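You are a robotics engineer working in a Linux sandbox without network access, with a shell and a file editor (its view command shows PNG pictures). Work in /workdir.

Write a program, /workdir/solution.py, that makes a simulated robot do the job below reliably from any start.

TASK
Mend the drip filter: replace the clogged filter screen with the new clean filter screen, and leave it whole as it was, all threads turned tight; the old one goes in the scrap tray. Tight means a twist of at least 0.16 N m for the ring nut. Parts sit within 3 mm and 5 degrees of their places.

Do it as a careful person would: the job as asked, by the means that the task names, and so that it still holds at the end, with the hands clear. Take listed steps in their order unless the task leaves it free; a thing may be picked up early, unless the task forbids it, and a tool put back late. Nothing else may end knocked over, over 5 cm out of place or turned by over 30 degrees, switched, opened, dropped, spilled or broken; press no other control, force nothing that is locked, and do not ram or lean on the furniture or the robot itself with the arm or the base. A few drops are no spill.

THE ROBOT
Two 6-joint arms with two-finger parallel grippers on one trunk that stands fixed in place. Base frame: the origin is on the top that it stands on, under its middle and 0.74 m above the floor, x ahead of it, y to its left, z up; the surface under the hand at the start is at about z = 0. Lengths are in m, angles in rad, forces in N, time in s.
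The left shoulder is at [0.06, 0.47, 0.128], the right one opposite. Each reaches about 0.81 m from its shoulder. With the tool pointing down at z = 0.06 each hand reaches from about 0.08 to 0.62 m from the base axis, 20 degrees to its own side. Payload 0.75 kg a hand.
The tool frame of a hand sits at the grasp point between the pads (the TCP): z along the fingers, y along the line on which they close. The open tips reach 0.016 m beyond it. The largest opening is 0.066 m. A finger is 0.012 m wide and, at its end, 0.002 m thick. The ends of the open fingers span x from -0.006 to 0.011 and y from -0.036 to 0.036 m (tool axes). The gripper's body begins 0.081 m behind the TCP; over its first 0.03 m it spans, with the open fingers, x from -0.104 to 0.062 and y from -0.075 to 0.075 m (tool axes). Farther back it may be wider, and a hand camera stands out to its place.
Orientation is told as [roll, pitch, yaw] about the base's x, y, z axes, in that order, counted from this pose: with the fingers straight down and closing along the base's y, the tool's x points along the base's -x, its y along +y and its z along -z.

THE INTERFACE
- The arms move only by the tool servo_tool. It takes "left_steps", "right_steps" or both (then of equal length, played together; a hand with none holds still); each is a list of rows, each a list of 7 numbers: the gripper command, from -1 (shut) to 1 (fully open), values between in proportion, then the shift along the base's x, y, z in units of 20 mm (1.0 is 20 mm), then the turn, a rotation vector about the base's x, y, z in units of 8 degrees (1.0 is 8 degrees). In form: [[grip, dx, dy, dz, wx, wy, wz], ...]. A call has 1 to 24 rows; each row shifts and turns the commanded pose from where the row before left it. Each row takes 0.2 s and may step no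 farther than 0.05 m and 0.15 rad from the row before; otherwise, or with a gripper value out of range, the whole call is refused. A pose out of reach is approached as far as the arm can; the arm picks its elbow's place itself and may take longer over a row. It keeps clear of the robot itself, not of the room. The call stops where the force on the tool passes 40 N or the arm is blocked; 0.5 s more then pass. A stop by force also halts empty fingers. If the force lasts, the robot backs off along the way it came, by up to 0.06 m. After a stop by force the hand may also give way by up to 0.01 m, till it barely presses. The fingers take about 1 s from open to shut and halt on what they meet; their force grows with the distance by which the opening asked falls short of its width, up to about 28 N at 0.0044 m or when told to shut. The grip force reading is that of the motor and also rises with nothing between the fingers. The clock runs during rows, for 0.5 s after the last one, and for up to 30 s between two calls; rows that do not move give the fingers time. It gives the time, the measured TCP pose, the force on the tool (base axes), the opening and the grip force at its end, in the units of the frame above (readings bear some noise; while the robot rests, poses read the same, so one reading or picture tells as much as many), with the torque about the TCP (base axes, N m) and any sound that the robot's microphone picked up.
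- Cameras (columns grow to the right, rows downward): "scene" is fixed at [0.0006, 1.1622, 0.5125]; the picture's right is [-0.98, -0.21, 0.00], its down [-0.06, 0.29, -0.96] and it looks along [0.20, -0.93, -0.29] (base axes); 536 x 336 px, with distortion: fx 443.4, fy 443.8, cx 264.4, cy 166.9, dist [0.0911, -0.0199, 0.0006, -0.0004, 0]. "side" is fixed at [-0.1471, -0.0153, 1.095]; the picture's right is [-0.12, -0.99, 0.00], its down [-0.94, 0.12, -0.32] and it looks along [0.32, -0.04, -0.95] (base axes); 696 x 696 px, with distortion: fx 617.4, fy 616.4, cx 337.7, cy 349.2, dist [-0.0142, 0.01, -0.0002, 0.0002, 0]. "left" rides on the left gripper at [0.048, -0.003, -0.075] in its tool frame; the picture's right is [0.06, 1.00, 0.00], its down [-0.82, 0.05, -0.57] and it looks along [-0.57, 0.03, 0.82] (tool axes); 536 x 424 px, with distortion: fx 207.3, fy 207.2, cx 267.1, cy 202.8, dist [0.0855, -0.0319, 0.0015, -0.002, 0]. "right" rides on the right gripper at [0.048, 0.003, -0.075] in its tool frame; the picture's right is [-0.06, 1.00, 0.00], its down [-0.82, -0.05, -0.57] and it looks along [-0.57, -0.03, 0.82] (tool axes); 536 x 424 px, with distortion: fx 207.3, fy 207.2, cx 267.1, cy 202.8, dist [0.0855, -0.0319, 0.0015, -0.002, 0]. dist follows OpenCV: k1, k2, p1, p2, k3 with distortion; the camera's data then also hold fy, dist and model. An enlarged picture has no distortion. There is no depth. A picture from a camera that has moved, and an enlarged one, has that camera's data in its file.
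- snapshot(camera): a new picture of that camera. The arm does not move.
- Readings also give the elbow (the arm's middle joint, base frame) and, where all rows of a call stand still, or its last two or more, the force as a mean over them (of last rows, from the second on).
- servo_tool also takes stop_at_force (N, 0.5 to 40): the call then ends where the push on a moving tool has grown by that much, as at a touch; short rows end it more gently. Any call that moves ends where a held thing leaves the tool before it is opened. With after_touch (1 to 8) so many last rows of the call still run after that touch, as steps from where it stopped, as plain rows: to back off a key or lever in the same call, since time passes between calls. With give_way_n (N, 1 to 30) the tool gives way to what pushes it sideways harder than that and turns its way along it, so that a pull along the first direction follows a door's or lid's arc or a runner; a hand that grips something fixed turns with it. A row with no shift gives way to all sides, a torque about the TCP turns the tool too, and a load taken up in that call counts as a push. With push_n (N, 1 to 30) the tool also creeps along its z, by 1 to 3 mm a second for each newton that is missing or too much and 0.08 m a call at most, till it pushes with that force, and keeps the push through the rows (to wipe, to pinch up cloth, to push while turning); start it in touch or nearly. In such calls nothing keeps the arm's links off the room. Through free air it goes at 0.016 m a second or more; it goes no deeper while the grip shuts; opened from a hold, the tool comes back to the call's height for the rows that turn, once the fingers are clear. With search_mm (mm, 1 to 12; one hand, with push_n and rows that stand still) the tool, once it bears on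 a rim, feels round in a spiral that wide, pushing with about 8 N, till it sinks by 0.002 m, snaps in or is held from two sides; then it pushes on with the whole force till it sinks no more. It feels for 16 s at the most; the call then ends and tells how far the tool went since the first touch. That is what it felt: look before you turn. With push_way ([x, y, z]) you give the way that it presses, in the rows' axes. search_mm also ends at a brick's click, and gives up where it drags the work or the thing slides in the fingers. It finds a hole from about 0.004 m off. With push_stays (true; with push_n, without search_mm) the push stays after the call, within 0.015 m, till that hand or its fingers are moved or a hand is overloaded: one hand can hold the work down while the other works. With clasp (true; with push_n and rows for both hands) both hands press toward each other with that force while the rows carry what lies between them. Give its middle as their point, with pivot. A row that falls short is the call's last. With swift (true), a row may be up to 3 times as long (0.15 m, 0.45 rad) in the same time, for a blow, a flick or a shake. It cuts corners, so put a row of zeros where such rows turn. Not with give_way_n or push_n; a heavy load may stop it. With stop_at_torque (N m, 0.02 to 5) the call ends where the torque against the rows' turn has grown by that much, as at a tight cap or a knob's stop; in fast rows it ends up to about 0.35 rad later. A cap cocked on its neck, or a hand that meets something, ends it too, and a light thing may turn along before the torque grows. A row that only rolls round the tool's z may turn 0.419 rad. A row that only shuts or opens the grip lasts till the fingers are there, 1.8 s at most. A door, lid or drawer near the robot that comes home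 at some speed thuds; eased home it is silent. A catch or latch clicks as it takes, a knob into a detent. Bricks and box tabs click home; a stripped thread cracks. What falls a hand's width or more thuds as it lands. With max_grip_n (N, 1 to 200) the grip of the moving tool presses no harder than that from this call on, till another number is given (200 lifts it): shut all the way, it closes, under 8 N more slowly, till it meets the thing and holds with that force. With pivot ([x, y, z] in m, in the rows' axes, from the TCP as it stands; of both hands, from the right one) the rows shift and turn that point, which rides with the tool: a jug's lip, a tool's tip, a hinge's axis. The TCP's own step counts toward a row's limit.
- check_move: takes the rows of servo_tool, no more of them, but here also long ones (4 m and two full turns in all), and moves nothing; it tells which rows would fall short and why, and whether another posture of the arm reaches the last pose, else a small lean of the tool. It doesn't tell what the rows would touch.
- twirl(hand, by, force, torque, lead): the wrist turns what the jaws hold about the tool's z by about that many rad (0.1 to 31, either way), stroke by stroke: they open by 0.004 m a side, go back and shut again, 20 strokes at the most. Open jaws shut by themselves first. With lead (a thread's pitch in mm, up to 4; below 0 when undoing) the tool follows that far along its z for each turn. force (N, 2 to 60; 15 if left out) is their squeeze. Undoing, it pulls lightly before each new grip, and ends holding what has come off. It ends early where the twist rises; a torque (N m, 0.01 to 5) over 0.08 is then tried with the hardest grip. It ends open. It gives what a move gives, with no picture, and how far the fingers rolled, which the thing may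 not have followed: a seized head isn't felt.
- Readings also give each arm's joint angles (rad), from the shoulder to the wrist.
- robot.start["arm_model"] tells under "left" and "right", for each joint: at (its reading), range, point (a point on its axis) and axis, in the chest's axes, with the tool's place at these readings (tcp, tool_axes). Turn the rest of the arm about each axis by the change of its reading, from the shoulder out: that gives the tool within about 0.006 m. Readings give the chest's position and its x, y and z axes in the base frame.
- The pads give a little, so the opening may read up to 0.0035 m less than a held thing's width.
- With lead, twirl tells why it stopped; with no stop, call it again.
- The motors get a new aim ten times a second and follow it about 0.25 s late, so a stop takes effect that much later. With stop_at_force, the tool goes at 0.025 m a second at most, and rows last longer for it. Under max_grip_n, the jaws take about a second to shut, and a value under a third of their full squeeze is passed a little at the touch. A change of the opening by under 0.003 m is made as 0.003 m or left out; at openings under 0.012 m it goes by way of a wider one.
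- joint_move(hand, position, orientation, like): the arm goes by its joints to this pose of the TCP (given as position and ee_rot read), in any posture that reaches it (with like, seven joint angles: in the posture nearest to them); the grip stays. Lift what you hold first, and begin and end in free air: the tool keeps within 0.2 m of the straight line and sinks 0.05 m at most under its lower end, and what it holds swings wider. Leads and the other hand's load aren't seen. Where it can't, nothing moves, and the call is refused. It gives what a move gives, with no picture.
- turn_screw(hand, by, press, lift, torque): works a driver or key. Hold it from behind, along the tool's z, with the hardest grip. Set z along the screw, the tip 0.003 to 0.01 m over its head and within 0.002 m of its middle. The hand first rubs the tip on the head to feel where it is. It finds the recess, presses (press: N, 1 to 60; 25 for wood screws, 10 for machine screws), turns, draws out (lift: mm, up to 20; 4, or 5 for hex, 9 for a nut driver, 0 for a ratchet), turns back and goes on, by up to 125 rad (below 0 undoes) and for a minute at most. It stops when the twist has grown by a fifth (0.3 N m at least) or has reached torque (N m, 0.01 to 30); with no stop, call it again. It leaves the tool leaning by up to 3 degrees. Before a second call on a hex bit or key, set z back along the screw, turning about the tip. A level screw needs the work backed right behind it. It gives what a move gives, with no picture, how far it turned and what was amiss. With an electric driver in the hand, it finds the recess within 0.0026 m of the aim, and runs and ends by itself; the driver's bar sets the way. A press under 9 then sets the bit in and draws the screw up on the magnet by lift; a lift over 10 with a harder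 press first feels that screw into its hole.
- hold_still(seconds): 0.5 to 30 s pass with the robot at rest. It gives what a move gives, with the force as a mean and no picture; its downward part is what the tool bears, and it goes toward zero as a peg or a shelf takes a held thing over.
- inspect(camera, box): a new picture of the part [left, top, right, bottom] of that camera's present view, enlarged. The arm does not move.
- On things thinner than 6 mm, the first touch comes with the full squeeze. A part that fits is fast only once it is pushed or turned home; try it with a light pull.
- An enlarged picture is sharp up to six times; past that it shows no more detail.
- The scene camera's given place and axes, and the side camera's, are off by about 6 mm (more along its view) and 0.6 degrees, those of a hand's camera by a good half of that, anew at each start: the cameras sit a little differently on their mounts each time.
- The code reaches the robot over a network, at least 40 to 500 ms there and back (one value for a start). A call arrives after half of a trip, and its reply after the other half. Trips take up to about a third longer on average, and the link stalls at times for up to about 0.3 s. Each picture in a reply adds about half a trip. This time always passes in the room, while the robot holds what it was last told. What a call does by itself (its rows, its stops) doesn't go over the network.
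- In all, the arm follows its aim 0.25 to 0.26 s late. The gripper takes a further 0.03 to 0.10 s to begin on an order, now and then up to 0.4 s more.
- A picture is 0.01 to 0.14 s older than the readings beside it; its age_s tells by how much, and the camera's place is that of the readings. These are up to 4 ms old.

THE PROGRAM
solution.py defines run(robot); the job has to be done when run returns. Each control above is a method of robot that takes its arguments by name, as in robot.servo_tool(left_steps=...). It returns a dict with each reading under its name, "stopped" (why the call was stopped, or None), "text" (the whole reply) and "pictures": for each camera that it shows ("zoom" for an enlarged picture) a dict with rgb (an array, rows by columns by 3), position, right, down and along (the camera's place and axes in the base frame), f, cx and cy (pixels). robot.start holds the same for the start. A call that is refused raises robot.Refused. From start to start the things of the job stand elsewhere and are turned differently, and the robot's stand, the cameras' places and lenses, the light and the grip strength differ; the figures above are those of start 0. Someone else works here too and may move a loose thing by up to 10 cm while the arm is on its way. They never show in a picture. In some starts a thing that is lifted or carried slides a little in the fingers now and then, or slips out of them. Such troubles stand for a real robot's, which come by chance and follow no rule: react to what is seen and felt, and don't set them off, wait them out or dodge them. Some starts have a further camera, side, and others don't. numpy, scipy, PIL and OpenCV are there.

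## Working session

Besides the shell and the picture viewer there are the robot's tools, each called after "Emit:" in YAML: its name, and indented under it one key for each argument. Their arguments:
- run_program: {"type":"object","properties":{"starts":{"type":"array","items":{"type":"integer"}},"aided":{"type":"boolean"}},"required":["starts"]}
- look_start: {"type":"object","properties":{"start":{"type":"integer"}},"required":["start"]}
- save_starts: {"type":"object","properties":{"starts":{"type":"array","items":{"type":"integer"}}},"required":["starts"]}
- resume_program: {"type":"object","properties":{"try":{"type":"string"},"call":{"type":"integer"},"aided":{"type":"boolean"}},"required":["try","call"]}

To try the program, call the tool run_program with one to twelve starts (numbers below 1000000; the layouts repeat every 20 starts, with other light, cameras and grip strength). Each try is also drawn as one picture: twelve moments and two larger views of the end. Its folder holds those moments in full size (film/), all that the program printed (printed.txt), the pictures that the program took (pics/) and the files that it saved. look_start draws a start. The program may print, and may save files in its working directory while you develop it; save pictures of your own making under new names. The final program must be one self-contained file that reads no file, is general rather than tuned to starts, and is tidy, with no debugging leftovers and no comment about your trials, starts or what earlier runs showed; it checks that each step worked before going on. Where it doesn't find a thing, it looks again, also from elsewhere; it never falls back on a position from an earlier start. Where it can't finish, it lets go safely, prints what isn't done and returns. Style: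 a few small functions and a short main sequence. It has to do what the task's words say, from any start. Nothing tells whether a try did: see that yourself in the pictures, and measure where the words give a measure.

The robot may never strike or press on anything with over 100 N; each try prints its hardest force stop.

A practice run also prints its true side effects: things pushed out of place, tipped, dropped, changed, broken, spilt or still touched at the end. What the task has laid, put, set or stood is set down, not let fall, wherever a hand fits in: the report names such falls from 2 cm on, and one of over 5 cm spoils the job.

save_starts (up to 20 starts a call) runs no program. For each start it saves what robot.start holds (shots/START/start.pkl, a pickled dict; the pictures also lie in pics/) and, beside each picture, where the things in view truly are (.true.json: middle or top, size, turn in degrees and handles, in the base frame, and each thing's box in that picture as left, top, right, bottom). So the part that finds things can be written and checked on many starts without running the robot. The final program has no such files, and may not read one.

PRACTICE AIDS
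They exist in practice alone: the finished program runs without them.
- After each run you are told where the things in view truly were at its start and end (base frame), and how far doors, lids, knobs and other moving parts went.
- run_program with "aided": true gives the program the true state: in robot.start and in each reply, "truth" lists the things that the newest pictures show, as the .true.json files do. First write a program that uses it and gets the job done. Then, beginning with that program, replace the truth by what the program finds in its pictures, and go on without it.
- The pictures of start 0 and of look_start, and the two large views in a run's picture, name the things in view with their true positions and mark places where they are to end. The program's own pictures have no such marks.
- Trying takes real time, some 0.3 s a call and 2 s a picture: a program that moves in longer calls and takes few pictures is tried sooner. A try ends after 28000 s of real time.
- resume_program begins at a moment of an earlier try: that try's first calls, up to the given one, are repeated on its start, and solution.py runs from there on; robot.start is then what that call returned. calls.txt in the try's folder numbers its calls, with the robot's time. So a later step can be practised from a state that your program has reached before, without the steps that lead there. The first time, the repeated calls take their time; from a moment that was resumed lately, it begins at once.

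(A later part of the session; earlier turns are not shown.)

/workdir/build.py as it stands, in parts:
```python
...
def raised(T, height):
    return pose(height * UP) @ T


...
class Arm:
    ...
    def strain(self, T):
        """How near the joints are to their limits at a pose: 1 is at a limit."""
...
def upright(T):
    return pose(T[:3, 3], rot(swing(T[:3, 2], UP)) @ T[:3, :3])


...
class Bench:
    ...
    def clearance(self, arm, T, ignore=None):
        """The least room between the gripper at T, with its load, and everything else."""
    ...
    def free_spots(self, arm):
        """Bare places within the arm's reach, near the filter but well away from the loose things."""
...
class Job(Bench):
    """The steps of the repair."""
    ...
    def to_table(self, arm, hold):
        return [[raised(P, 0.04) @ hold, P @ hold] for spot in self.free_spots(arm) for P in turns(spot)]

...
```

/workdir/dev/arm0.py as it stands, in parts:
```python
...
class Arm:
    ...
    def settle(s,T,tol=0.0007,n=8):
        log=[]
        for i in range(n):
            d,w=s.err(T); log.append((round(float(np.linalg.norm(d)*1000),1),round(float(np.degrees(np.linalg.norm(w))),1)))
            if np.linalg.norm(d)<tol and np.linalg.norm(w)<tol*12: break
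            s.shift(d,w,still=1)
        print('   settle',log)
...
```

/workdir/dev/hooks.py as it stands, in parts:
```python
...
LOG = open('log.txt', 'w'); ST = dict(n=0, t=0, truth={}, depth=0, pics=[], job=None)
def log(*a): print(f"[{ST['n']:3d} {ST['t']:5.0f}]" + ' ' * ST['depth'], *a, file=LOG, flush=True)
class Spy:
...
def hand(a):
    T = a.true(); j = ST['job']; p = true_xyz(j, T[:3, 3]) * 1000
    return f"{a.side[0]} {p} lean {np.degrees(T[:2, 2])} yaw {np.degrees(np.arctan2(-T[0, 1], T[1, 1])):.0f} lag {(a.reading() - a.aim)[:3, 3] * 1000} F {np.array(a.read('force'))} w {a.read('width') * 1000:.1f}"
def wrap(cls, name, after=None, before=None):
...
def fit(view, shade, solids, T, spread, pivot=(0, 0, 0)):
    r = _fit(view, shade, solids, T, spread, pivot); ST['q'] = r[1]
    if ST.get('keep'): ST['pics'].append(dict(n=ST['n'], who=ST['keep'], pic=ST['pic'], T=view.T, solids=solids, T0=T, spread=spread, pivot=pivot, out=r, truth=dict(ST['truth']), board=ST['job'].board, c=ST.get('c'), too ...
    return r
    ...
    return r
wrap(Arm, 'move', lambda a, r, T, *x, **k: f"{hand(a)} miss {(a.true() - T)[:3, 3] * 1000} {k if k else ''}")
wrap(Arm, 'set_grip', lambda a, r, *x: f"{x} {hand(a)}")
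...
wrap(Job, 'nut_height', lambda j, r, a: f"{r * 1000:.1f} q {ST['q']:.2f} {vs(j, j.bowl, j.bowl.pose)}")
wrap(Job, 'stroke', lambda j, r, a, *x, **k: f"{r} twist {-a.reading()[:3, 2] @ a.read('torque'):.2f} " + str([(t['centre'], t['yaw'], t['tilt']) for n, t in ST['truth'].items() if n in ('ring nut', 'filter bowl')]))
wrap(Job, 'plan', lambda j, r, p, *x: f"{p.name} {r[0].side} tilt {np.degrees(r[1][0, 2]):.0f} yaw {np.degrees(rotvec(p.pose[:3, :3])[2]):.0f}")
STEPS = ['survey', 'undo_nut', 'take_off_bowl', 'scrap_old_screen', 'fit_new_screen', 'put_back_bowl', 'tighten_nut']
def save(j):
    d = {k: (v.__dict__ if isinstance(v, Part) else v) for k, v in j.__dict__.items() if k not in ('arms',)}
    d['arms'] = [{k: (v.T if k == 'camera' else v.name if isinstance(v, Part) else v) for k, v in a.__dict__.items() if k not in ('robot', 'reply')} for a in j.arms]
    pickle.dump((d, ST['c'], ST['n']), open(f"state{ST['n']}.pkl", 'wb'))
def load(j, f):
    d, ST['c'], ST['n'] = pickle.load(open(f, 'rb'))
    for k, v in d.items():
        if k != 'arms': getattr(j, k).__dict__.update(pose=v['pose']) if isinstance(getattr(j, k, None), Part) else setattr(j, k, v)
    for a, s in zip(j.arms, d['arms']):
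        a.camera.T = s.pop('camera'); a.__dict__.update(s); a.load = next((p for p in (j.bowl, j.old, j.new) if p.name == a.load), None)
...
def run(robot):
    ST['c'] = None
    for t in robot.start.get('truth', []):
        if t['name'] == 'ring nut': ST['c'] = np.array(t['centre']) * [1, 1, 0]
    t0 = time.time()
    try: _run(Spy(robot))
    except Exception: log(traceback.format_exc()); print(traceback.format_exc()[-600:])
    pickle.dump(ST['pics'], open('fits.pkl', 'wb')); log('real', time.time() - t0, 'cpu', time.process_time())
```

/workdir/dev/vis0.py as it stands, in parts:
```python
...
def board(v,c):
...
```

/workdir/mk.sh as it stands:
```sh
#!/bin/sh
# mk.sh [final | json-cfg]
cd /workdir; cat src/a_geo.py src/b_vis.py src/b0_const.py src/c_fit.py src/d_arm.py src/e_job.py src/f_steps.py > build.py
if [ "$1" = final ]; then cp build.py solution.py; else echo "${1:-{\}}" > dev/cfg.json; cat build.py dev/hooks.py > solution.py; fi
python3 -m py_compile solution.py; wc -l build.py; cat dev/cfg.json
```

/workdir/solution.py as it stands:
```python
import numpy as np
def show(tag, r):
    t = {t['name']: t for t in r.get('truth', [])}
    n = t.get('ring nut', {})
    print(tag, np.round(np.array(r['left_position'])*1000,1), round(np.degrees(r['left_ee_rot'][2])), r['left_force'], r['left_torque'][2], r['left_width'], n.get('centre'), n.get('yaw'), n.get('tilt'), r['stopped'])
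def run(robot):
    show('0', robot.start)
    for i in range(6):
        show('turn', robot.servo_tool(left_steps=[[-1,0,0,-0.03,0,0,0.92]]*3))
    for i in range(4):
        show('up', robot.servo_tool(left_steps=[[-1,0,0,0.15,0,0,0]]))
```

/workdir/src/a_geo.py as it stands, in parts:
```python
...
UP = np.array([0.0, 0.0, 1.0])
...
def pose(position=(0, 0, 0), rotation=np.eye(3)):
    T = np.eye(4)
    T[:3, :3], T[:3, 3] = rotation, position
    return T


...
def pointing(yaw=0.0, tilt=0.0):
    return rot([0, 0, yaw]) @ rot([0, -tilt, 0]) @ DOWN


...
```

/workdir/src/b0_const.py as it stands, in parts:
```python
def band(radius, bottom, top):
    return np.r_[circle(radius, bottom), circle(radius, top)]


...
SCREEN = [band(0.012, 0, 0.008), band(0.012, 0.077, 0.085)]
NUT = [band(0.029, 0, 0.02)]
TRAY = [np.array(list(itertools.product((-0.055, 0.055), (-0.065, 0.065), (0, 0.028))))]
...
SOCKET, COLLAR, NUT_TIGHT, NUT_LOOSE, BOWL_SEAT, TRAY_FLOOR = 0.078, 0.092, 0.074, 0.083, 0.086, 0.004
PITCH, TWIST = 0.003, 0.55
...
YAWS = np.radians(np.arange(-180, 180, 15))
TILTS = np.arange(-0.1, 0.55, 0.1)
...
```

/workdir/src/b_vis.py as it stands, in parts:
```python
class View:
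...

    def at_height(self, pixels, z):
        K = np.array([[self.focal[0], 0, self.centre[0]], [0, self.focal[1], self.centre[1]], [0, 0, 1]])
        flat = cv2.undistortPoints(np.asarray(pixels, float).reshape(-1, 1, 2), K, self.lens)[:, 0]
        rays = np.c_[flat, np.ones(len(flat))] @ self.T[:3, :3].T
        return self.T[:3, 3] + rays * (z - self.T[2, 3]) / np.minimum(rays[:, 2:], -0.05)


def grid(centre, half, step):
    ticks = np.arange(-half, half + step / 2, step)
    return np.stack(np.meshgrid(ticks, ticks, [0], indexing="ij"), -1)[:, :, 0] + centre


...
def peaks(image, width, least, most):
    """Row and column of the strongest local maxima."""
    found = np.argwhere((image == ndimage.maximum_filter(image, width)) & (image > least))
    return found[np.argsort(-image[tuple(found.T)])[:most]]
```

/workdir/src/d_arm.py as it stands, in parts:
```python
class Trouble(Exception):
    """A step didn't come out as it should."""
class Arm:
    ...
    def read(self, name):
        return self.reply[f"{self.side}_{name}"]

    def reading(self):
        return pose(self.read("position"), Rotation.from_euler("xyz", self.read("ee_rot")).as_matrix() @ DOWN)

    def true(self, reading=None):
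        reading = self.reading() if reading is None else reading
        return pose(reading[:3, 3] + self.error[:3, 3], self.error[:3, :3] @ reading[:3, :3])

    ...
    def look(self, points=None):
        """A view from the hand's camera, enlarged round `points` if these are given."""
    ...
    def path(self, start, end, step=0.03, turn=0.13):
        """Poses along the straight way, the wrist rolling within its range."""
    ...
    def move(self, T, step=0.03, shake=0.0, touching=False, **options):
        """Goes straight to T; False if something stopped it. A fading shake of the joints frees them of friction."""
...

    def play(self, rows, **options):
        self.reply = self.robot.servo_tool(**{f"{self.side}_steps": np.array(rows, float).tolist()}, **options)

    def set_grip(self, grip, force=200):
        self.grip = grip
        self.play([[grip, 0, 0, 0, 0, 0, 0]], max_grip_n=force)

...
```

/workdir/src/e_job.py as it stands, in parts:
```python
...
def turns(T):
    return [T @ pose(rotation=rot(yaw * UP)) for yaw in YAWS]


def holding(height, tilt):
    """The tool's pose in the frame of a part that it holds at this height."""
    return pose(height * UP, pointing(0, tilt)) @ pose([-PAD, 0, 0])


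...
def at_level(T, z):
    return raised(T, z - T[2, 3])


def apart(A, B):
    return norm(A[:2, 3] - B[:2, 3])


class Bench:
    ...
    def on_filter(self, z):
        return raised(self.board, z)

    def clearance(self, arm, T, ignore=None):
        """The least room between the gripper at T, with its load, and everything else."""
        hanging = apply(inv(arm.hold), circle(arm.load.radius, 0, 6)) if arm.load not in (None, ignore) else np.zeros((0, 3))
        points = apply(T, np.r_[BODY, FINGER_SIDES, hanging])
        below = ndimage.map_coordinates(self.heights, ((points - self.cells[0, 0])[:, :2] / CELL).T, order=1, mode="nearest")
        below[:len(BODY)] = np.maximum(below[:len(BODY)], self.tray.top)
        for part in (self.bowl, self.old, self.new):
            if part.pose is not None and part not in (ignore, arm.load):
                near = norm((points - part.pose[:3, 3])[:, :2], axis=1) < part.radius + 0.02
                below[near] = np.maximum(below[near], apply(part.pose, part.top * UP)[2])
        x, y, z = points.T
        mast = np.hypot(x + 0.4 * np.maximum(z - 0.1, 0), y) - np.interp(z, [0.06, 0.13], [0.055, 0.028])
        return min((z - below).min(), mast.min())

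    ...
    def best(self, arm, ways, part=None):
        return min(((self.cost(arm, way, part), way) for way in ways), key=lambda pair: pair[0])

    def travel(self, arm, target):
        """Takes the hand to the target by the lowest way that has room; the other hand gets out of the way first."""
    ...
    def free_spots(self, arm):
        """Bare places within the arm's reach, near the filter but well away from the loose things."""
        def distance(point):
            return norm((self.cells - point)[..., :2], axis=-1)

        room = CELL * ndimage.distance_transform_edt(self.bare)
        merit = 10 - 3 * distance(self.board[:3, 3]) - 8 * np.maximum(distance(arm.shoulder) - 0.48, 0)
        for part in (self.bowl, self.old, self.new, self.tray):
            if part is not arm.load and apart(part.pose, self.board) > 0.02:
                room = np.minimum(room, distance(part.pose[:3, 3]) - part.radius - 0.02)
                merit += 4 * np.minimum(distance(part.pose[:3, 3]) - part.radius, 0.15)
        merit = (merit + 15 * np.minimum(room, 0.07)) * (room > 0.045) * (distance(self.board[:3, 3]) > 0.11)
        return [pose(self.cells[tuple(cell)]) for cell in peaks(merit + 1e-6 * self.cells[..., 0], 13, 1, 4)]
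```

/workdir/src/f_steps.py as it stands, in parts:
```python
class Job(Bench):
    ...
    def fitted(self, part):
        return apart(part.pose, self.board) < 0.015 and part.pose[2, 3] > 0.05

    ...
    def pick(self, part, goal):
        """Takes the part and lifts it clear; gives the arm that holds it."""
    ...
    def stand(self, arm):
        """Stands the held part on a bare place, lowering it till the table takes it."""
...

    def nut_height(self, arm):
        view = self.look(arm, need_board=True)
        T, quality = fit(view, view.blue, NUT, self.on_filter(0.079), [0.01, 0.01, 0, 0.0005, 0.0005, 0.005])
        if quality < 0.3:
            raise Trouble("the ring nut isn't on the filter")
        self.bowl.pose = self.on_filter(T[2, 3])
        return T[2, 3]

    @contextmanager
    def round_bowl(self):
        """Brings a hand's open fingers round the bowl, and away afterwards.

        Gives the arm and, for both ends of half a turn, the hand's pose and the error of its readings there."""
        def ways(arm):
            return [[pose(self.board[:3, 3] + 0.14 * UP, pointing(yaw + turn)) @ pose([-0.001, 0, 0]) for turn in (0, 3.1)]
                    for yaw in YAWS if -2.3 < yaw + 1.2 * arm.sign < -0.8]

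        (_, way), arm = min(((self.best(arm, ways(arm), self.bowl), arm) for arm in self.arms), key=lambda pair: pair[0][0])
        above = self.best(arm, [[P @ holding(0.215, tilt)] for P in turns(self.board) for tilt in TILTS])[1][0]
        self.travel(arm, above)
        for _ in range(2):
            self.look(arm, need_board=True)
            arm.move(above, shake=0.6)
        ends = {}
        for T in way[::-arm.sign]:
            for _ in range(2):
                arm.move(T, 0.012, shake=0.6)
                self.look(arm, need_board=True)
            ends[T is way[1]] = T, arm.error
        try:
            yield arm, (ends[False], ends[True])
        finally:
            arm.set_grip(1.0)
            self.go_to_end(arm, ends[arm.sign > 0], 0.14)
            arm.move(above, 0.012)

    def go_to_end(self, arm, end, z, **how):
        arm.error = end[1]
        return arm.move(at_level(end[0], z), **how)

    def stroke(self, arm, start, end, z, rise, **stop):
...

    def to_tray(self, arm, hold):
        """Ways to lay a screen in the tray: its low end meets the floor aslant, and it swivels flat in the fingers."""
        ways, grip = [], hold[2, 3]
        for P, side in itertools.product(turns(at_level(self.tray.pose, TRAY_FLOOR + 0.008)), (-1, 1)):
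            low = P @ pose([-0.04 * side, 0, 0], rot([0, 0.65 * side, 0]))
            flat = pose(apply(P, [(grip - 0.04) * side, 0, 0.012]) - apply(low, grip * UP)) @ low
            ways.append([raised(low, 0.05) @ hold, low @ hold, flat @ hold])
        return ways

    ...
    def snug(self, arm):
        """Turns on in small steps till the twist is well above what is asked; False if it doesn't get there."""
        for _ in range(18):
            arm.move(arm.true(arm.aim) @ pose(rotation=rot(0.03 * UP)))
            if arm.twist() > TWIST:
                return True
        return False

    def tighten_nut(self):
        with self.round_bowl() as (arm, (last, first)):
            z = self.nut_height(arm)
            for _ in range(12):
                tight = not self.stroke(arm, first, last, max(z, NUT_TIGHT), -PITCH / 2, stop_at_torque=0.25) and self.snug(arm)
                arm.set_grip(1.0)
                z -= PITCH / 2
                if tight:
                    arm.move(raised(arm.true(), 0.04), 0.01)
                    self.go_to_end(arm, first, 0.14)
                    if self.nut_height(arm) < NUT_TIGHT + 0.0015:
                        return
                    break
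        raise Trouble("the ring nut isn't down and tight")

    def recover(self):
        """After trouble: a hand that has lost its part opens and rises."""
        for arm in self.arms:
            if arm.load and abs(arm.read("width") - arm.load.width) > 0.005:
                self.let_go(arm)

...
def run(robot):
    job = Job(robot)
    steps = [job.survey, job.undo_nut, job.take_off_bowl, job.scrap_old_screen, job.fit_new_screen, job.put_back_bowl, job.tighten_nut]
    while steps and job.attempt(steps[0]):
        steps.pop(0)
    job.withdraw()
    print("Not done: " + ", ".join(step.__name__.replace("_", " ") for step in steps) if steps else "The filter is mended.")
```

```bash
cd /workdir && cat > dev/ed.py <<'E'
def sub(f, a, b):
    f = '/workdir/src/' + f if '/' not in f else f
    s = open(f).read(); assert s.count(a) == 1, (s.count(a), a[:60]); open(f, 'w').write(s.replace(a, b))
def block(f, a, z, b):
    "replace from a up to (not including) z"
    f = '/workdir/src/' + f if '/' not in f else f
    s = open(f).read(); assert s.count(a) == 1, (s.count(a), a); i = s.index(a); j = s.index(z, i + 1) if z else len(s); open(f, 'w').write(s[:i] + b + s[j:])
E
python3 - <<'E'
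import sys; sys.path.insert(0,'dev')
from ed import *
sub('b0_const.py','band(0.029, 0, 0.02)','band(0.0287, 0, 0.02)')
block('b_vis.py','\n    def at_height','\n\ndef grid','')
sub('d_arm.py','    def play(self','''    def settle(self, T, slack=0.0025):
        """Shakes the hand into T till it reads within `slack` of it."""
        for _ in range(4):
            self.move(T, 0.012, shake=0.8)
            if abs(self.true() - T)[:3, 3].max() < slack:
                return

    def play(self''')
block('f_steps.py','    def nut_height','    def to_tray','''    def nut_height(self, arm):
        view = self.look(arm)
        T, quality = fit(view, view.blue, NUT, self.on_filter(0.079), [0.01, 0.01, 0, 0.001, 0.001, 0.005])
        if quality < 0.25:
            raise Trouble("the ring nut isn't on the filter")
        self.bowl.pose = self.on_filter(T[2, 3])
        return np.clip(T[2, 3], NUT_TIGHT, NUT_LOOSE)

    @contextmanager
    def round_bowl(self):
        """Brings a hand's open fingers round the bowl, and away afterwards.

        Gives the arm and, for both ends of half a turn, the hand's pose and the error of its readings there."""
        def ways(arm):
            return [[pose(self.board[:3, 3] + 0.14 * UP, pointing(yaw + turn)) @ pose([-0.001, 0, 0]) for turn in (0, 3.1)]
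                    for yaw in YAWS if -2.3 < yaw + 1.2 * arm.sign < -0.8]

        (_, way), arm = min(((self.best(arm, ways(arm), self.bowl), arm) for arm in self.arms), key=lambda pair: pair[0][0])
        above = self.best(arm, [[P @ holding(0.215, tilt)] for P in turns(self.board) for tilt in TILTS])[1][0]
        self.travel(arm, above)
        self.look(arm, need_board=True)
        arm.settle(above, 0.004)
        self.look(arm, need_board=True)
        ends = {}
        for T in way[::-arm.sign]:
            for _ in range(2):
                arm.move(T, 0.012, shake=0.8)
                self.look(arm, need_board=True)
            ends[T is way[1]] = T, arm.error
        try:
            yield arm, (ends[False], ends[True])
        finally:
            arm.set_grip(1.0)
            arm.move(at_level(arm.true(), 0.14), 0.012)
            arm.move(self.end_pose(arm, ends[arm.sign > 0], 0.14))
            arm.move(above, 0.012)

    def end_pose(self, arm, end, z):
        arm.error = end[1]
        return at_level(end[0], z)

    def grip_nut(self, arm, end):
        """Takes hold of the nut at this end of the stroke; gives the heights of the nut and of the hand."""
        arm.set_grip(1.0)
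        z = self.nut_height(arm)
        T = self.end_pose(arm, end, z + 0.025)
        arm.move(T, 0.01)
        arm.settle(T)
        arm.set_grip(-1)
        if not 0.054 < arm.read("width") < 0.061:
            raise Trouble("the fingers missed the ring nut")
        return z, arm.true()[2, 3]

    def undo_nut(self):
        """Half a turn at a time; near the thread's end the hand also pulls, till the nut lifts."""
        with self.round_bowl() as (arm, (first, last)):
            for _ in range(12):
                z, level = self.grip_nut(arm, first)
                pull = 0.013 * (z > NUT_LOOSE - 0.003)
                if pull:
                    arm.move(self.end_pose(arm, first, level + pull), 0.005)
                arm.move(self.end_pose(arm, last, level + pull + PITCH / 2))
                if pull and arm.true()[2, 3] > level + 0.007:
                    arm.move(self.end_pose(arm, last, level), 0.005)
                    return
        raise Trouble("the ring nut won't come undone")

    def take_off_bowl(self):
        if self.fitted(self.bowl) and not any(arm.load for arm in self.arms):
            self.undo_nut()
        self.stand(self.pick(self.bowl, self.to_table))

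''')
block('f_steps.py','    def tighten_nut','    def recover','''    def tighten_nut(self):
        with self.round_bowl() as (arm, (last, first)):
            for _ in range(12):
                _, level = self.grip_nut(arm, first)
                if not arm.move(self.end_pose(arm, last, level - 0.003), stop_at_torque=0.25) and self.snug(arm):
                    arm.set_grip(1.0)
                    if self.nut_height(arm) < NUT_TIGHT + 0.002:
                        return
                    break
        raise Trouble("the ring nut isn't down and tight")

''')
sub('f_steps.py','job.survey, job.undo_nut, job.take_off_bowl','job.survey, job.take_off_bowl')
h='/workdir/dev/hooks.py'
sub(h,"'survey', 'undo_nut', ","'survey', ")
block(h,"wrap(Job, 'stroke'","wrap(Job, 'plan'","""wrap(Job, 'grip_nut', lambda j, r, a, *x, **k: f"{np.array(r) * 1000} " + str([(t['centre'], t['yaw'], t['tilt']) for n, t in ST['truth'].items() if n in ('ring nut', 'filter bowl')]))
wrap(Job, 'undo_nut', lambda j, r: str([(t['centre'], t['yaw'], t['tilt']) for n, t in ST['truth'].items() if n in ('ring nut', 'filter bowl')]))
""")
sub(h,"""f"{hand(a)} miss {(a.true() - T)[:3, 3] * 1000} {k if k else ''}")""","""f"{hand(a)} miss {(a.true() - T)[:3, 3] * 1000} {'sh' if k.get('shake') else ''}")""")
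sub(h,"""    return f"{a.side[0]} {p} lean {np.degrees(T[:2, 2])} yaw {np.degrees(np.arctan2(-T[0, 1], T[1, 1])):.0f} lag {(a.reading() - a.aim)[:3, 3] * 1000} F {np.array(a.read('force'))} w {a.read('width') * 1000:.1f}\"""",
"""    lag = (a.reading() - a.aim)[2, 3] * 1000
    return f"{a.side[0]} {p.round()} ln {np.degrees(T[:2, 2]).round()} y{np.degrees(np.arctan2(-T[0, 1], T[1, 1])):.0f}" + (f" lagz {lag:.0f}" if lag else '') + (f" Fz {a.read('force')[2]:.0f} w {a.read('width') * 1000:.1f}" if a.grip < 1 else '')""")
sub(h,"""def log(*a): print(f"[{ST['n']:3d} {ST['t']:5.0f}]" + ' ' * ST['depth'], *a, file=LOG, flush=True)""",
"""import re
def log(*a): print(f"{ST['n']}", re.sub(r'\\[ ', '[', re.sub(r' +', ' ', re.sub(r'(\\d)\\.(?=[ \\]])', r'\\1', ' '.join(map(str, a))))).replace(' ]', ']'), file=LOG, flush=True)""")
sub(h,"log('real', time.time() - t0,","log('robot', ST['t'], 'real', time.time() - t0,")
E
./mk.sh
```

```text
923 build.py
{}
```

Emit:
run_program:
  starts: [0,3,5,12]
  aided: true

```text
start 0: the program ran to its end; ended at 318 s after 134 calls; force stops 0; side effects: none; picture: runs/019_start0/film.png
truly, at the start (base frame, m): clean filter screen middle [0.189, -0.101, 0.043], turned 174.0 degrees; filter bowl middle [0.22, 0.05, 0.128], turned -90.0 degrees; ring nut middle [0.22, 0.05, 0.084], turned -90.0 degrees; clogged filter screen middle [0.22, 0.05, 0.121], turned -90.0 degrees; scrap tray top [0.21, 0.27, 0.004], turned -90.0 degrees; scrap tray middle [0.21, 0.27, 0.014], turned -90.0 degrees; drip filter leaflet middle [0.497, 0.131, 0.133], turned -105.0 degrees
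truly, at the end (base frame, m): clean filter screen middle [0.189, -0.101, 0.043], turned 174.0 degrees; filter bowl middle [0.22, 0.049, 0.128], turned -11.0 degrees; ring nut middle [0.22, 0.05, 0.093], turned -117.0 degrees; clogged filter screen middle [0.22, 0.05, 0.121], turned -90.0 degrees; scrap tray top [0.21, 0.27, 0.004], turned -90.0 degrees; scrap tray middle [0.21, 0.27, 0.014], turned -90.0 degrees; drip filter leaflet middle [0.497, 0.131, 0.133], turned -105.0 degrees
Trouble: the bowl is out of reach.
Trouble: the bowl is out of reach.
Trouble: the bowl is out of reach.
Not done: take off bowl, scrap old screen, fit new screen, put back bowl, tighten nut

start 3: the program ran to its end; ended at 298 s after 132 calls; force stops 0; side effects: none; picture: runs/019_start3/film.png
truly, at the start (base frame, m): clean filter screen middle [0.3, 0.027, 0.043], turned -123.0 degrees; filter bowl middle [0.22, 0.05, 0.128], turned -90.0 degrees; ring nut middle [0.22, 0.05, 0.084], turned -90.0 degrees; clogged filter screen middle [0.22, 0.05, 0.121], turned -90.0 degrees; scrap tray top [0.21, 0.27, 0.004], turned -90.0 degrees; drip filter leaflet middle [0.479, 0.178, 0.133], turned -94.0 degrees; scrap tray middle [0.21, 0.27, 0.014], turned -90.0 degrees
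truly, at the end (base frame, m): clean filter screen middle [0.3, 0.027, 0.043], turned -123.0 degrees; filter bowl middle [0.22, 0.049, 0.128], turned 3.0 degrees; ring nut middle [0.22, 0.05, 0.093], turned -153.0 degrees; clogged filter screen middle [0.22, 0.05, 0.121], turned -90.0 degrees; scrap tray top [0.21, 0.27, 0.004], turned -90.0 degrees; scrap tray middle [0.21, 0.27, 0.014], turned -90.0 degrees; drip filter leaflet middle [0.479, 0.178, 0.133], turned -94.0 degrees
Trouble: the bowl is out of reach.
Trouble: the bowl is out of reach.
Trouble: the bowl is out of reach.
Not done: take off bowl, scrap old screen, fit new screen, put back bowl, tighten nut

start 5: the program ran to its end; ended at 330 s after 141 calls; force stops 0; side effects: none; picture: runs/019_start5/film.png
truly, at the start (base frame, m): clean filter screen middle [0.081, -0.059, 0.043], turned -158.0 degrees; filter bowl middle [0.17, 0.05, 0.128], turned -90.0 degrees; ring nut middle [0.17, 0.05, 0.084], turned -90.0 degrees; clogged filter screen middle [0.17, 0.05, 0.121], turned -90.0 degrees; scrap tray top [0.16, 0.27, 0.004], turned -90.0 degrees; scrap tray middle [0.16, 0.27, 0.014], turned -90.0 degrees
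truly, at the end (base frame, m): clean filter screen middle [0.081, -0.059, 0.043], turned -158.0 degrees; filter bowl middle [0.17, 0.05, 0.128], turned -22.0 degrees; ring nut middle [0.17, 0.05, 0.093], turned 67.0 degrees; clogged filter screen middle [0.17, 0.05, 0.121], turned -90.0 degrees; scrap tray top [0.16, 0.27, 0.004], turned -90.0 degrees; scrap tray middle [0.16, 0.27, 0.014], turned -90.0 degrees
Trouble: the bowl is out of reach.
Trouble: the bowl is out of reach.
Trouble: the bowl is out of reach.
Not done: take off bowl, scrap old screen, fit new screen, put back bowl, tighten nut

start 12: the program ran to its end; ended at 344 s after 143 calls; force stops 0; side effects: none; picture: runs/019_start12/film.png
truly, at the start (base frame, m): clean filter screen middle [0.242, -0.006, 0.043], turned -121.0 degrees; filter bowl middle [0.17, -0.05, 0.128], turned -90.0 degrees; ring nut middle [0.17, -0.05, 0.084], turned -90.0 degrees; clogged filter screen middle [0.17, -0.05, 0.121], turned -90.0 degrees; scrap tray top [0.16, 0.17, 0.004], turned -90.0 degrees; drip filter leaflet middle [0.386, -0.11, 0.133], turned -92.0 degrees; scrap tray middle [0.16, 0.17, 0.014], turned -90.0 degrees
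truly, at the end (base frame, m): clean filter screen middle [0.242, -0.006, 0.043], turned -121.0 degrees; filter bowl middle [0.17, -0.05, 0.128], turned 45.0 degrees; ring nut middle [0.17, -0.05, 0.093], turned 77.0 degrees; clogged filter screen middle [0.17, -0.05, 0.121], turned -90.0 degrees; scrap tray top [0.16, 0.17, 0.004], turned -90.0 degrees; drip filter leaflet middle [0.386, -0.11, 0.133], turned -92.0 degrees; scrap tray middle [0.16, 0.17, 0.014], turned -90.0 degrees
Trouble: the bowl is out of reach.
Trouble: the bowl is out of reach.
Trouble: the bowl is out of reach.
Not done: take off bowl, scrap old screen, fit new screen, put back bowl, tighten nut
```

```bash
cd /workdir && sed -n '/===== take_off/,/TROUBLE/p' runs/019_start0/log.txt | grep -E "nut_height|grip_nut|undo_nut|look" | cut -c1-150 | tail -26; ls runs/019_start0/*.pkl; cat > dev/off.py <<'E'
import sys, pickle, glob; sys.path.insert(0,'/workdir')
from build import *
np.set_printoptions(suppress=True, precision=3, linewidth=200)
class R: pass
def job(run, n=None):
    r = R(); r.start = pickle.load(open(f'/workdir/runs/{run}/start.pkl', 'rb')); j = Job(r)
    ns = sorted(int(f.split('state')[-1][:-4]) for f in glob.glob(f'/workdir/runs/{run}/state*.pkl'))
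    d, j.c, _ = pickle.load(open(f'/workdir/runs/{run}/state{n or [x for x in ns if x][0]}.pkl', 'rb'))
    for k, v in d.items():
        if k != 'arms': getattr(j, k).__dict__.update(pose=v['pose']) if isinstance(getattr(j, k, None), Part) else setattr(j, k, v)
    for a, s in zip(j.arms, d['arms']):
        a.camera.T = s.pop('camera'); a.__dict__.update(s); a.load = next((p for p in (j.bowl, j.old, j.new) if p.name == a.load), None)
    return j
E
cat > dev/t11.py <<'E'
from off import *
j=job('019_start0'); part=j.bowl; part.pose=j.on_filter(.083)
for arm in j.arms:
  print([ (s[:2,3]).round(3).tolist() for s in j.free_spots(arm)])
  for tilt in TILTS:
    hold=holding(part.grip,tilt)
    c,way=j.best(arm,[[P@hold,raised(P,.118)@hold] for P in turns(upright(part.pose))],part)
    c2,w2=j.best(arm,j.to_table(arm,raised(hold,part.sag)),part)
    print(arm.side,round(tilt,1),round(c,1),[(round(arm.strain(T),2),round(j.clearance(arm,T,part),3)) for T in way],round(c2,1),[(round(arm.strain(T),2),round(j.clearance(arm,T,part),3)) for T in w2])
E
cd dev && python3 t11.py | sed 's/np.float64//g'
```

```text
61 nut_height 79.2 q 0.44 at [220 50 89.2] lean [0 0] ERR [-0 0 -0.8] tilt 0 yaw -105
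64 grip_nut [79.2 104.6] [([0.219, 0.05, 0.128], -99.0, 0), ([0.22, 0.05, 0.09], -105.0, 0)]
67 look nofix
67 nut_height 80.3 q 0.42 at [220 50 90.3] lean [0 0] ERR [-0 0 -1.7] tilt 0 yaw 71
71 grip_nut [80.3 105.6] [([0.219, 0.05, 0.128], -99.0, 0), ([0.22, 0.05, 0.092], 71.0, 0)]
78 undo_nut [([0.219, 0.05, 0.128], -99.0, 0), ([0.22, 0.05, 0.093], -111.0, 0)]
80 look fix [-0 0.4 0.1] 1.5d
82 look fix [0.1 0.1 -0.2] 0.1d
84 look fix [-0.1 -0.7 0.4] 1.7d
86 look fix [-0.1 0 0.1] 0.1d
90 look fix [-1.8 0.6 -0.2] 0.9d
92 look fix [-0 -0.5 -0.4] 0.3d
94 look fix [0 0 -0] 0.0d
94 nut_height 82.1 q 0.48 at [220 50 92.1] lean [0 0] ERR [-0 0 -0.9] tilt 0 yaw -111
98 grip_nut [82.1 108.3] [([0.219, 0.05, 0.128], -99.0, 0), ([0.22, 0.05, 0.093], -111.0, 0)]
105 undo_nut [([0.219, 0.05, 0.128], -22.0, 0), ([0.22, 0.05, 0.093], 67.0, 0)]
107 look fix [-0.3 0.7 -0.4] 1.3d
109 look fix [0.1 0.3 0.1] 0.2d
111 look fix [0.1 -0.5 0.1] 1.5d
113 look fix [0 -0.1 -0.1] 0.1d
117 look fix [-1.8 0.2 0.1] 0.6d
119 look fix [0.3 0.2 -0.2] 0.1d
121 look fix [-0.2 -0.3 -0] 0.2d
121 nut_height 82.0 q 0.44 at [220 50 92] lean [0 0] ERR [-0 0 -1] tilt 0 yaw 67
125 grip_nut [82 107.3] [([0.219, 0.05, 0.128], -22.0, 0), ([0.22, 0.05, 0.093], 67.0, 0)]
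132 undo_nut [([0.22, 0.049, 0.128], -11.0, 0), ([0.22, 0.05, 0.093], -117.0, 0)]
runs/019_start0/fits.pkl
runs/019_start0/start.pkl
runs/019_start0/state0.pkl
runs/019_start0/state105.pkl
runs/019_start0/state18.pkl
runs/019_start0/state78.pkl
[[0.115, 0.085], [0.33, 0.075], [0.675, 0.44], [0.625, -0.08]]
left -0.1 51.3 [((0.6), (-0.046)), ((0.83), (0.072))] 0.1 [((0.69), (0.062)), ((0.67), (0.022))]
left 0.0 51.2 [((0.54), (-0.046)), ((0.83), (0.072))] 0.0 [((0.62), (0.067)), ((0.62), (0.027))]
left 0.1 51.1 [((0.54), (-0.046)), ((0.79), (0.072))] 0.0 [((0.57), (0.081)), ((0.6), (0.041))]
left 0.2 51.2 [((0.56), (-0.046)), ((0.76), (0.072))] 0.2 [((0.49), (0.068)), ((0.52), (0.028))]
left 0.3 51.7 [((0.69), (-0.045)), ((0.78), (0.073))] 0.3 [((0.44), (0.066)), ((0.48), (0.026))]
left 0.4 52.3 [((0.52), (-0.045)), ((0.62), (0.073))] 0.4 [((0.56), (0.039)), ((0.59), (0.027))]
left 0.5 53.2 [((0.54), (-0.044)), ((0.41), (0.074))] 0.5 [((0.61), (0.039)), ((0.65), (0.024))]
[[0.115, 0.005], [0.335, -0.11], [0.02, -0.1], [0.675, 0.44]]
right -0.1 102.6 [((0.93), (-0.046)), ((1.19), (0.072))] 0.0 [((0.49), (0.085)), ((0.53), (0.045))]
right 0.0 102.5 [((0.93), (-0.046)), ((1.19), (0.072))] 0.0 [((0.46), (0.085)), ((0.49), (0.045))]
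right 0.1 102.3 [((0.9), (-0.046)), ((1.16), (0.072))] 0.0 [((0.42), (0.085)), ((0.46), (0.045))]
right 0.2 102.3 [((0.87), (-0.046)), ((1.13), (0.072))] 0.1 [((0.42), (0.085)), ((0.44), (0.045))]
right 0.3 52.7 [((0.72), (-0.045)), ((0.99), (0.073))] 0.2 [((0.46), (0.086)), ((0.48), (0.046))]
right 0.4 52.8 [((0.59), (-0.045)), ((0.86), (0.073))] 0.3 [((0.51), (0.086)), ((0.54), (0.046))]
right 0.5 53.2 [((0.51), (-0.044)), ((0.73), (0.074))] 0.5 [((0.56), (0.075)), ((0.6), (0.035))]
```

```bash
cd /workdir && python3 - <<'E'
import sys; sys.path.insert(0,'dev')
from ed import *
sub('e_job.py',"            if part.pose is not None and part not in (ignore, arm.load):","            if part.pose is not None and part not in (ignore, arm.load) and not (ignore and apart(T, part.pose) < 0.02):")
sub('e_job.py',"peaks(merit + 1e-6 * self.cells[..., 0], 13, 1, 4)","peaks(merit + 1e-6 * self.cells[..., 0], 13, merit.max() - 0.4, 4)")
h='/workdir/dev/hooks.py'
sub(h,"    pickle.dump(ST['pics']","    save(ST['job']); pickle.dump(ST['pics']")
E
./mk.sh '{"resume":"/workdir/runs/019_start0/state78.pkl","from":"take_off_bowl"}'; cd dev; python3 t11.py | sed 's/np.float64//g' | head -8
```

```text
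923 build.py
{"resume":"/workdir/runs/019_start0/state78.pkl","from":"take_off_bowl"}
[[0.115, 0.085], [0.33, 0.075]]
left -0.1 0.3 [((0.6), (0.025)), ((0.83), (0.143))] 0.1 [((0.69), (0.062)), ((0.67), (0.022))]
left 0.0 0.2 [((0.54), (0.025)), ((0.83), (0.143))] 0.0 [((0.62), (0.067)), ((0.62), (0.027))]
left 0.1 0.1 [((0.54), (0.025)), ((0.79), (0.143))] 0.0 [((0.57), (0.081)), ((0.6), (0.041))]
left 0.2 0.2 [((0.56), (0.025)), ((0.76), (0.143))] 0.2 [((0.49), (0.068)), ((0.52), (0.028))]
left 0.3 0.7 [((0.69), (0.026)), ((0.78), (0.144))] 0.3 [((0.44), (0.066)), ((0.48), (0.026))]
left 0.4 1.3 [((0.52), (0.026)), ((0.62), (0.144))] 0.4 [((0.56), (0.039)), ((0.59), (0.027))]
left 0.5 2.2 [((0.54), (0.027)), ((0.41), (0.145))] 0.5 [((0.61), (0.039)), ((0.65), (0.024))]
```

```bash
cd /workdir && ./mk.sh; nproc
```

```text
923 build.py
{}
2
```

Emit:
run_program:
  starts: [0,1,2,4]
  aided: true

```text
start 0: the program ran to its end; ended at 433 s after 200 calls; force stops 0; side effects: none; picture: runs/020_start0/film.png
truly, at the start (base frame, m): clean filter screen middle [0.189, -0.101, 0.043], turned 174.0 degrees; filter bowl middle [0.22, 0.05, 0.128], turned -90.0 degrees; ring nut middle [0.22, 0.05, 0.084], turned -90.0 degrees; clogged filter screen middle [0.22, 0.05, 0.121], turned -90.0 degrees; scrap tray top [0.21, 0.27, 0.004], turned -90.0 degrees; scrap tray middle [0.21, 0.27, 0.014], turned -90.0 degrees; drip filter leaflet middle [0.497, 0.131, 0.133], turned -105.0 degrees
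truly, at the end (base frame, m): clean filter screen middle [0.189, -0.101, 0.043], turned 174.0 degrees; filter bowl middle [0.339, 0.093, 0.042], turned -46.0 degrees; ring nut middle [0.339, 0.094, 0.01], turned -5.0 degrees; clogged filter screen middle [0.219, 0.263, 0.016], turned -86.0 degrees; scrap tray top [0.211, 0.27, 0.004], turned -90.0 degrees; scrap tray middle [0.211, 0.27, 0.014], turned -90.0 degrees; drip filter leaflet middle [0.497, 0.131, 0.133], turned -105.0 degrees
Trouble: the bowl isn't in the fingers.
Trouble: the clogged screen isn't in the tray.
Trouble: the clogged screen is out of reach.
Trouble: the clogged screen is out of reach.
Not done: scrap old screen, fit new screen, put back bowl, tighten nut

start 1: the program ran to its end; ended at 138 s after 87 calls; force stops 0; side effects: none; picture: runs/020_start1/film.png
truly, at the start (base frame, m): clean filter screen middle [0.429, -0.016, 0.043], turned -171.0 degrees; filter bowl middle [0.32, 0.0, 0.128], turned -90.0 degrees; ring nut middle [0.32, 0.0, 0.084], turned -90.0 degrees; clogged filter screen middle [0.32, 0.0, 0.121], turned -90.0 degrees; scrap tray top [0.31, 0.22, 0.004], turned -90.0 degrees; scrap tray middle [0.31, 0.22, 0.014], turned -90.0 degrees
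truly, at the end (base frame, m): clean filter screen middle [0.429, -0.016, 0.043], turned -171.0 degrees; filter bowl middle [0.32, 0.0, 0.128], turned -90.0 degrees; ring nut middle [0.32, 0.0, 0.084], turned -90.0 degrees; clogged filter screen middle [0.32, 0.0, 0.121], turned -90.0 degrees; scrap tray top [0.31, 0.22, 0.004], turned -90.0 degrees; scrap tray middle [0.31, 0.22, 0.014], turned -90.0 degrees
Trouble: the filter can't be found.
Trouble: there is no place to look from.
Trouble: there is no place to look from.
Not done: survey, take off bowl, scrap old screen, fit new screen, put back bowl, tighten nut

start 2: the program ran to its end; ended at 234 s after 100 calls; force stops 2, the hardest at 46 N; side effects: none; picture: runs/020_start2/film.png
truly, at the start (base frame, m): clean filter screen middle [0.034, -0.098, 0.043], turned 19.0 degrees; filter bowl middle [0.17, 0.0, 0.128], turned -90.0 degrees; ring nut middle [0.17, 0.0, 0.084], turned -90.0 degrees; clogged filter screen middle [0.17, 0.0, 0.121], turned -90.0 degrees; scrap tray top [0.16, 0.22, 0.004], turned -90.0 degrees; drip filter leaflet middle [0.466, -0.039, 0.133], turned -95.0 degrees; scrap tray middle [0.16, 0.22, 0.014], turned -90.0 degrees
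truly, at the end (base frame, m): clean filter screen middle [0.034, -0.098, 0.043], turned 19.0 degrees; filter bowl middle [0.17, 0.0, 0.128], turned -96.0 degrees; ring nut middle [0.17, 0.0, 0.093], turned -100.0 degrees; clogged filter screen middle [0.17, 0.0, 0.121], turned -91.0 degrees; scrap tray top [0.16, 0.22, 0.004], turned -90.0 degrees; scrap tray middle [0.16, 0.22, 0.014], turned -90.0 degrees
Trouble: the bowl can't be made out in the fingers.
Trouble: the left arm was stopped on its way: stopped in row 6 (left hand): the arm was blocked; the commanded pose is now the measured one.
Trouble: the left arm was stopped on its way: stopped in row 6 (left hand): the arm was blocked; the commanded pose is now the measured one.
Trouble: the left arm was stopped on its way: stopped in row 6 (left hand): the arm was blocked; the commanded pose is now the measured one.
Trouble: the left arm was stopped on its way: stopped in row 6 (left hand): the arm was blocked; the commanded pose is now the measured one.
Trouble: the left arm was stopped on its way: stopped in row 6 (left hand): the arm was blocked; the commanded pose is now the measured one.
Trouble: the left arm was stopped on its way: stopped in row 3 (left hand): the force on the tool passed its limit at 46 N (the readings are from after the stop); the commanded pose is now the measured one.
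Not done: take off bowl, scrap old screen, fit new screen, put back bowl, tighten nut

start 4: the program ran to its end; ended at 315 s after 122 calls; force stops 0; side effects: none; picture: runs/020_start4/film.png
truly, at the start (base frame, m): clean filter screen middle [0.185, -0.094, 0.043], turned 92.0 degrees; filter bowl middle [0.32, -0.05, 0.128], turned -90.0 degrees; ring nut middle [0.32, -0.05, 0.084], turned -90.0 degrees; clogged filter screen middle [0.32, -0.05, 0.121], turned -90.0 degrees; scrap tray top [0.31, 0.17, 0.004], turned -90.0 degrees; scrap tray middle [0.31, 0.17, 0.014], turned -90.0 degrees; drip filter leaflet middle [0.577, 0.025, 0.133], turned -107.0 degrees
truly, at the end (base frame, m): clean filter screen middle [0.185, -0.094, 0.043], turned 92.0 degrees; filter bowl middle [0.426, -0.22, 0.042], turned -39.0 degrees; ring nut middle [0.425, -0.221, 0.01], turned 78.0 degrees; clogged filter screen middle [0.32, -0.05, 0.121], turned -90.0 degrees; scrap tray top [0.31, 0.17, 0.004], turned -90.0 degrees; scrap tray middle [0.31, 0.17, 0.014], turned -90.0 degrees
Trouble: the filter's board isn't in view.
Trouble: the filter's board isn't in view.
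Trouble: the filter's board isn't in view.
Not done: scrap old screen, fit new screen, put back bowl, tighten nut
```

```bash
cd /workdir; echo "--- 0"; sed -n '/^[0-9]* undo_nut/,$p' runs/020_start0/log.txt | cut -c1-190 | head -60
```

```text
--- 0
79 undo_nut [([0.22, 0.049, 0.128], -56.0, 0), ([0.22, 0.05, 0.092], 179.0, 0)]
79 plan bowl left tilt 6 yaw -1
79 travel left to [225.6 54.3 217] strain 0.68 room 24
80 move l [224 46 211] ln [6 1] y-1 lagz -6 miss [0.4 -3.7 -5.6] 
81 look fix [0.6 1.6 -1.9] 1.3d
81 track bowl q 0.56 at [219.8 50.2 92.3] lean [-0.6 -0.1] ERR [-0.2 0.2 0.3] tilt 0 yaw 179
82 move l [225 48 204] ln [6 1] y-1 miss [0.6 -1.7 -4.5] sh
83 look fix [-1.2 -0.3 0.1] 0.4d
83 track bowl q 0.60 at [220 50.4 92.7] lean [-0.4 0.1] ERR [-0 0.4 0.7] tilt 0 yaw 179
84 move l [222 52 135] ln [6 -0] y-1 miss [-1.1 2 2.2] sh
85 look fix [0.3 0 -0.2] 1.4d
85 track bowl q 0.51 at [219.7 50.2 91.5] lean [-0.5 -0.2] ERR [-0.3 0.2 -0.5] tilt 0 yaw 179
86 move l [223 50 132] ln [6 -0] y-2 miss [0.1 0.3 0.3] sh
87 look fix [0.4 -0.1 0.1] 0.2d
87 track bowl q 0.49 at [219.9 50.2 91.4] lean [-0.5 -0.1] ERR [-0.1 0.2 -0.6] tilt 0 yaw 179
88 set_grip (-1,) l [223 50 132] ln [6 -0] y-1 lagz 0 Fz -0 w 37.8
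89 move l [223 51 141] ln [6 1] y-2 lagz -10 Fz -17 w 37.8 miss [-0.4 0.5 -10.4] sh
90 STOP stopped in row 9 (left hand): the held thing left the tool; the commanded pose is now the measured one
90 move l [224 46 228] ln [6 0] y-1 Fz -2 w 0.0 miss [0.7 -3.7 -21.7] sh
90 TROUBLE check_load the bowl isn't in the fingers
91 set_grip (1.0,) l [224 47 228] ln [6 0] y-1 lagz 0
92 move l [224 45 316] ln [6 -0] y-2 lagz 2 miss [-0.6 -1.3 2.2] 
92 ===== take_off_bowl
92 travel left to [225.6 54.3 215] strain 0.71 room 22
93 move l [225 46 208] ln [-0 1] y-2 lagz -7 miss [0.6 -3.7 -6.7] 
94 look fix [-0.9 -0.5 1.6] 1.7d
95 move l [224 49 210] ln [-0 1] y-2 miss [0.4 -1 -5.2] sh
96 move l [224 51 218] ln [0 -0] y-1 miss [-0 0.8 2.7] sh
97 look fix [0.6 -0.3 0.4] 0.1d
98 move l [221 52 142] ln [0 -0] y-2 miss [-0.4 2.4 2] sh
99 look fix [0 -0.3 -0.2] 1.5d
100 move l [220 49 140] ln [-0 -0] y-3 miss [-0.6 -0.7 -0.1] sh
101 look fix [0.1 0 0] 0.1d
104 move l [219 50 139] ln [-1 2] y180 miss [0.3 -0 -0.5] sh
105 look fix [-2 -0.1 0.1] 0.7d
106 move l [219 52 137] ln [-0 0] y-180 miss [0.3 1.6 -2.8] sh
107 look fix [0.2 -0 -0.2] 0.2d
108 set_grip (1.0,) l [220 51 137] ln [-0 1] y-180 lagz 0
109 look fix [-0.1 0.3 -0] 0.2d
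109 nut_height 81.5 q 0.46 at [220 50 91.5] lean [0 0] ERR [0 0 -0.5] tilt 0 yaw 179
110 move l [220 49 117] ln [0 -1] y-180 lagz 11 miss [1.3 -1.5 10.9] 
111 move l [218 50 111] ln [0 -0] y180 miss [-1.1 0 4.3] sh
112 move l [219 49 106] ln [-0 -0] y-180 miss [0.4 -0.8 -0.4] sh
113 set_grip (-1,) l [220 50 106] ln [-0 0] y-180 lagz 0 Fz 1 w 58.0
113 grip_nut [81.5 106.3] [([0.219, 0.05, 0.128], -59.0, 0), ([0.22, 0.05, 0.092], 179.0, 0)]
114 move l [219 50 107] ln [-0 0] y-180 lagz -12 Fz -21 w 58.0 miss [0.4 0.1 -12.3] 
115 move l [220 51 123] ln [-1 2] y-3 lagz 2 Fz -3 w 56.9 miss [-1.3 1 2.1] 
116 move l [221 49 115] ln [-1 2] y-2 lagz 8 Fz 7 w 57.2 miss [-0.4 -0.6 8.5] 
117 set_grip (1.0,) l [221 49 114] ln [-1 2] y-2 lagz 8
118 move l [221 50 143] ln [-1 4] y-3 lagz 3 miss [-0.1 0.9 3.5] 
119 move l [221 49 136] ln [-1 3] y-3 lagz -4 miss [0.2 -1.5 -4.1] 
120 move l [223 49 212] ln [-1 3] y-2 lagz -3 miss [-0.9 -1.3 -3.1] 
120 undo_nut [([0.221, 0.05, 0.128], -50.0, 0), ([0.22, 0.05, 0.093], -10.0, 0)]
120 plan bowl left tilt 6 yaw -1
120 travel left to [225.6 54.3 217.9] strain 0.68 room 24
121 move l [224 46 213] ln [4 3] y-2 lagz -4 miss [-0.4 -4.4 -4.4] 
122 look fix [0.3 0.6 -1.6] 1.6d
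122 track bowl q 0.59 at [219.8 50.2 93.1] lean [-0.6 0] ERR [-0.2 0.2 0.1] tilt 0 yaw -10
123 move l [225 48 206] ln [5 3] y-2 miss [0.6 -1.8 -3.5] sh
124 look fix [-0.2 0.1 0.1] 0.4d
```

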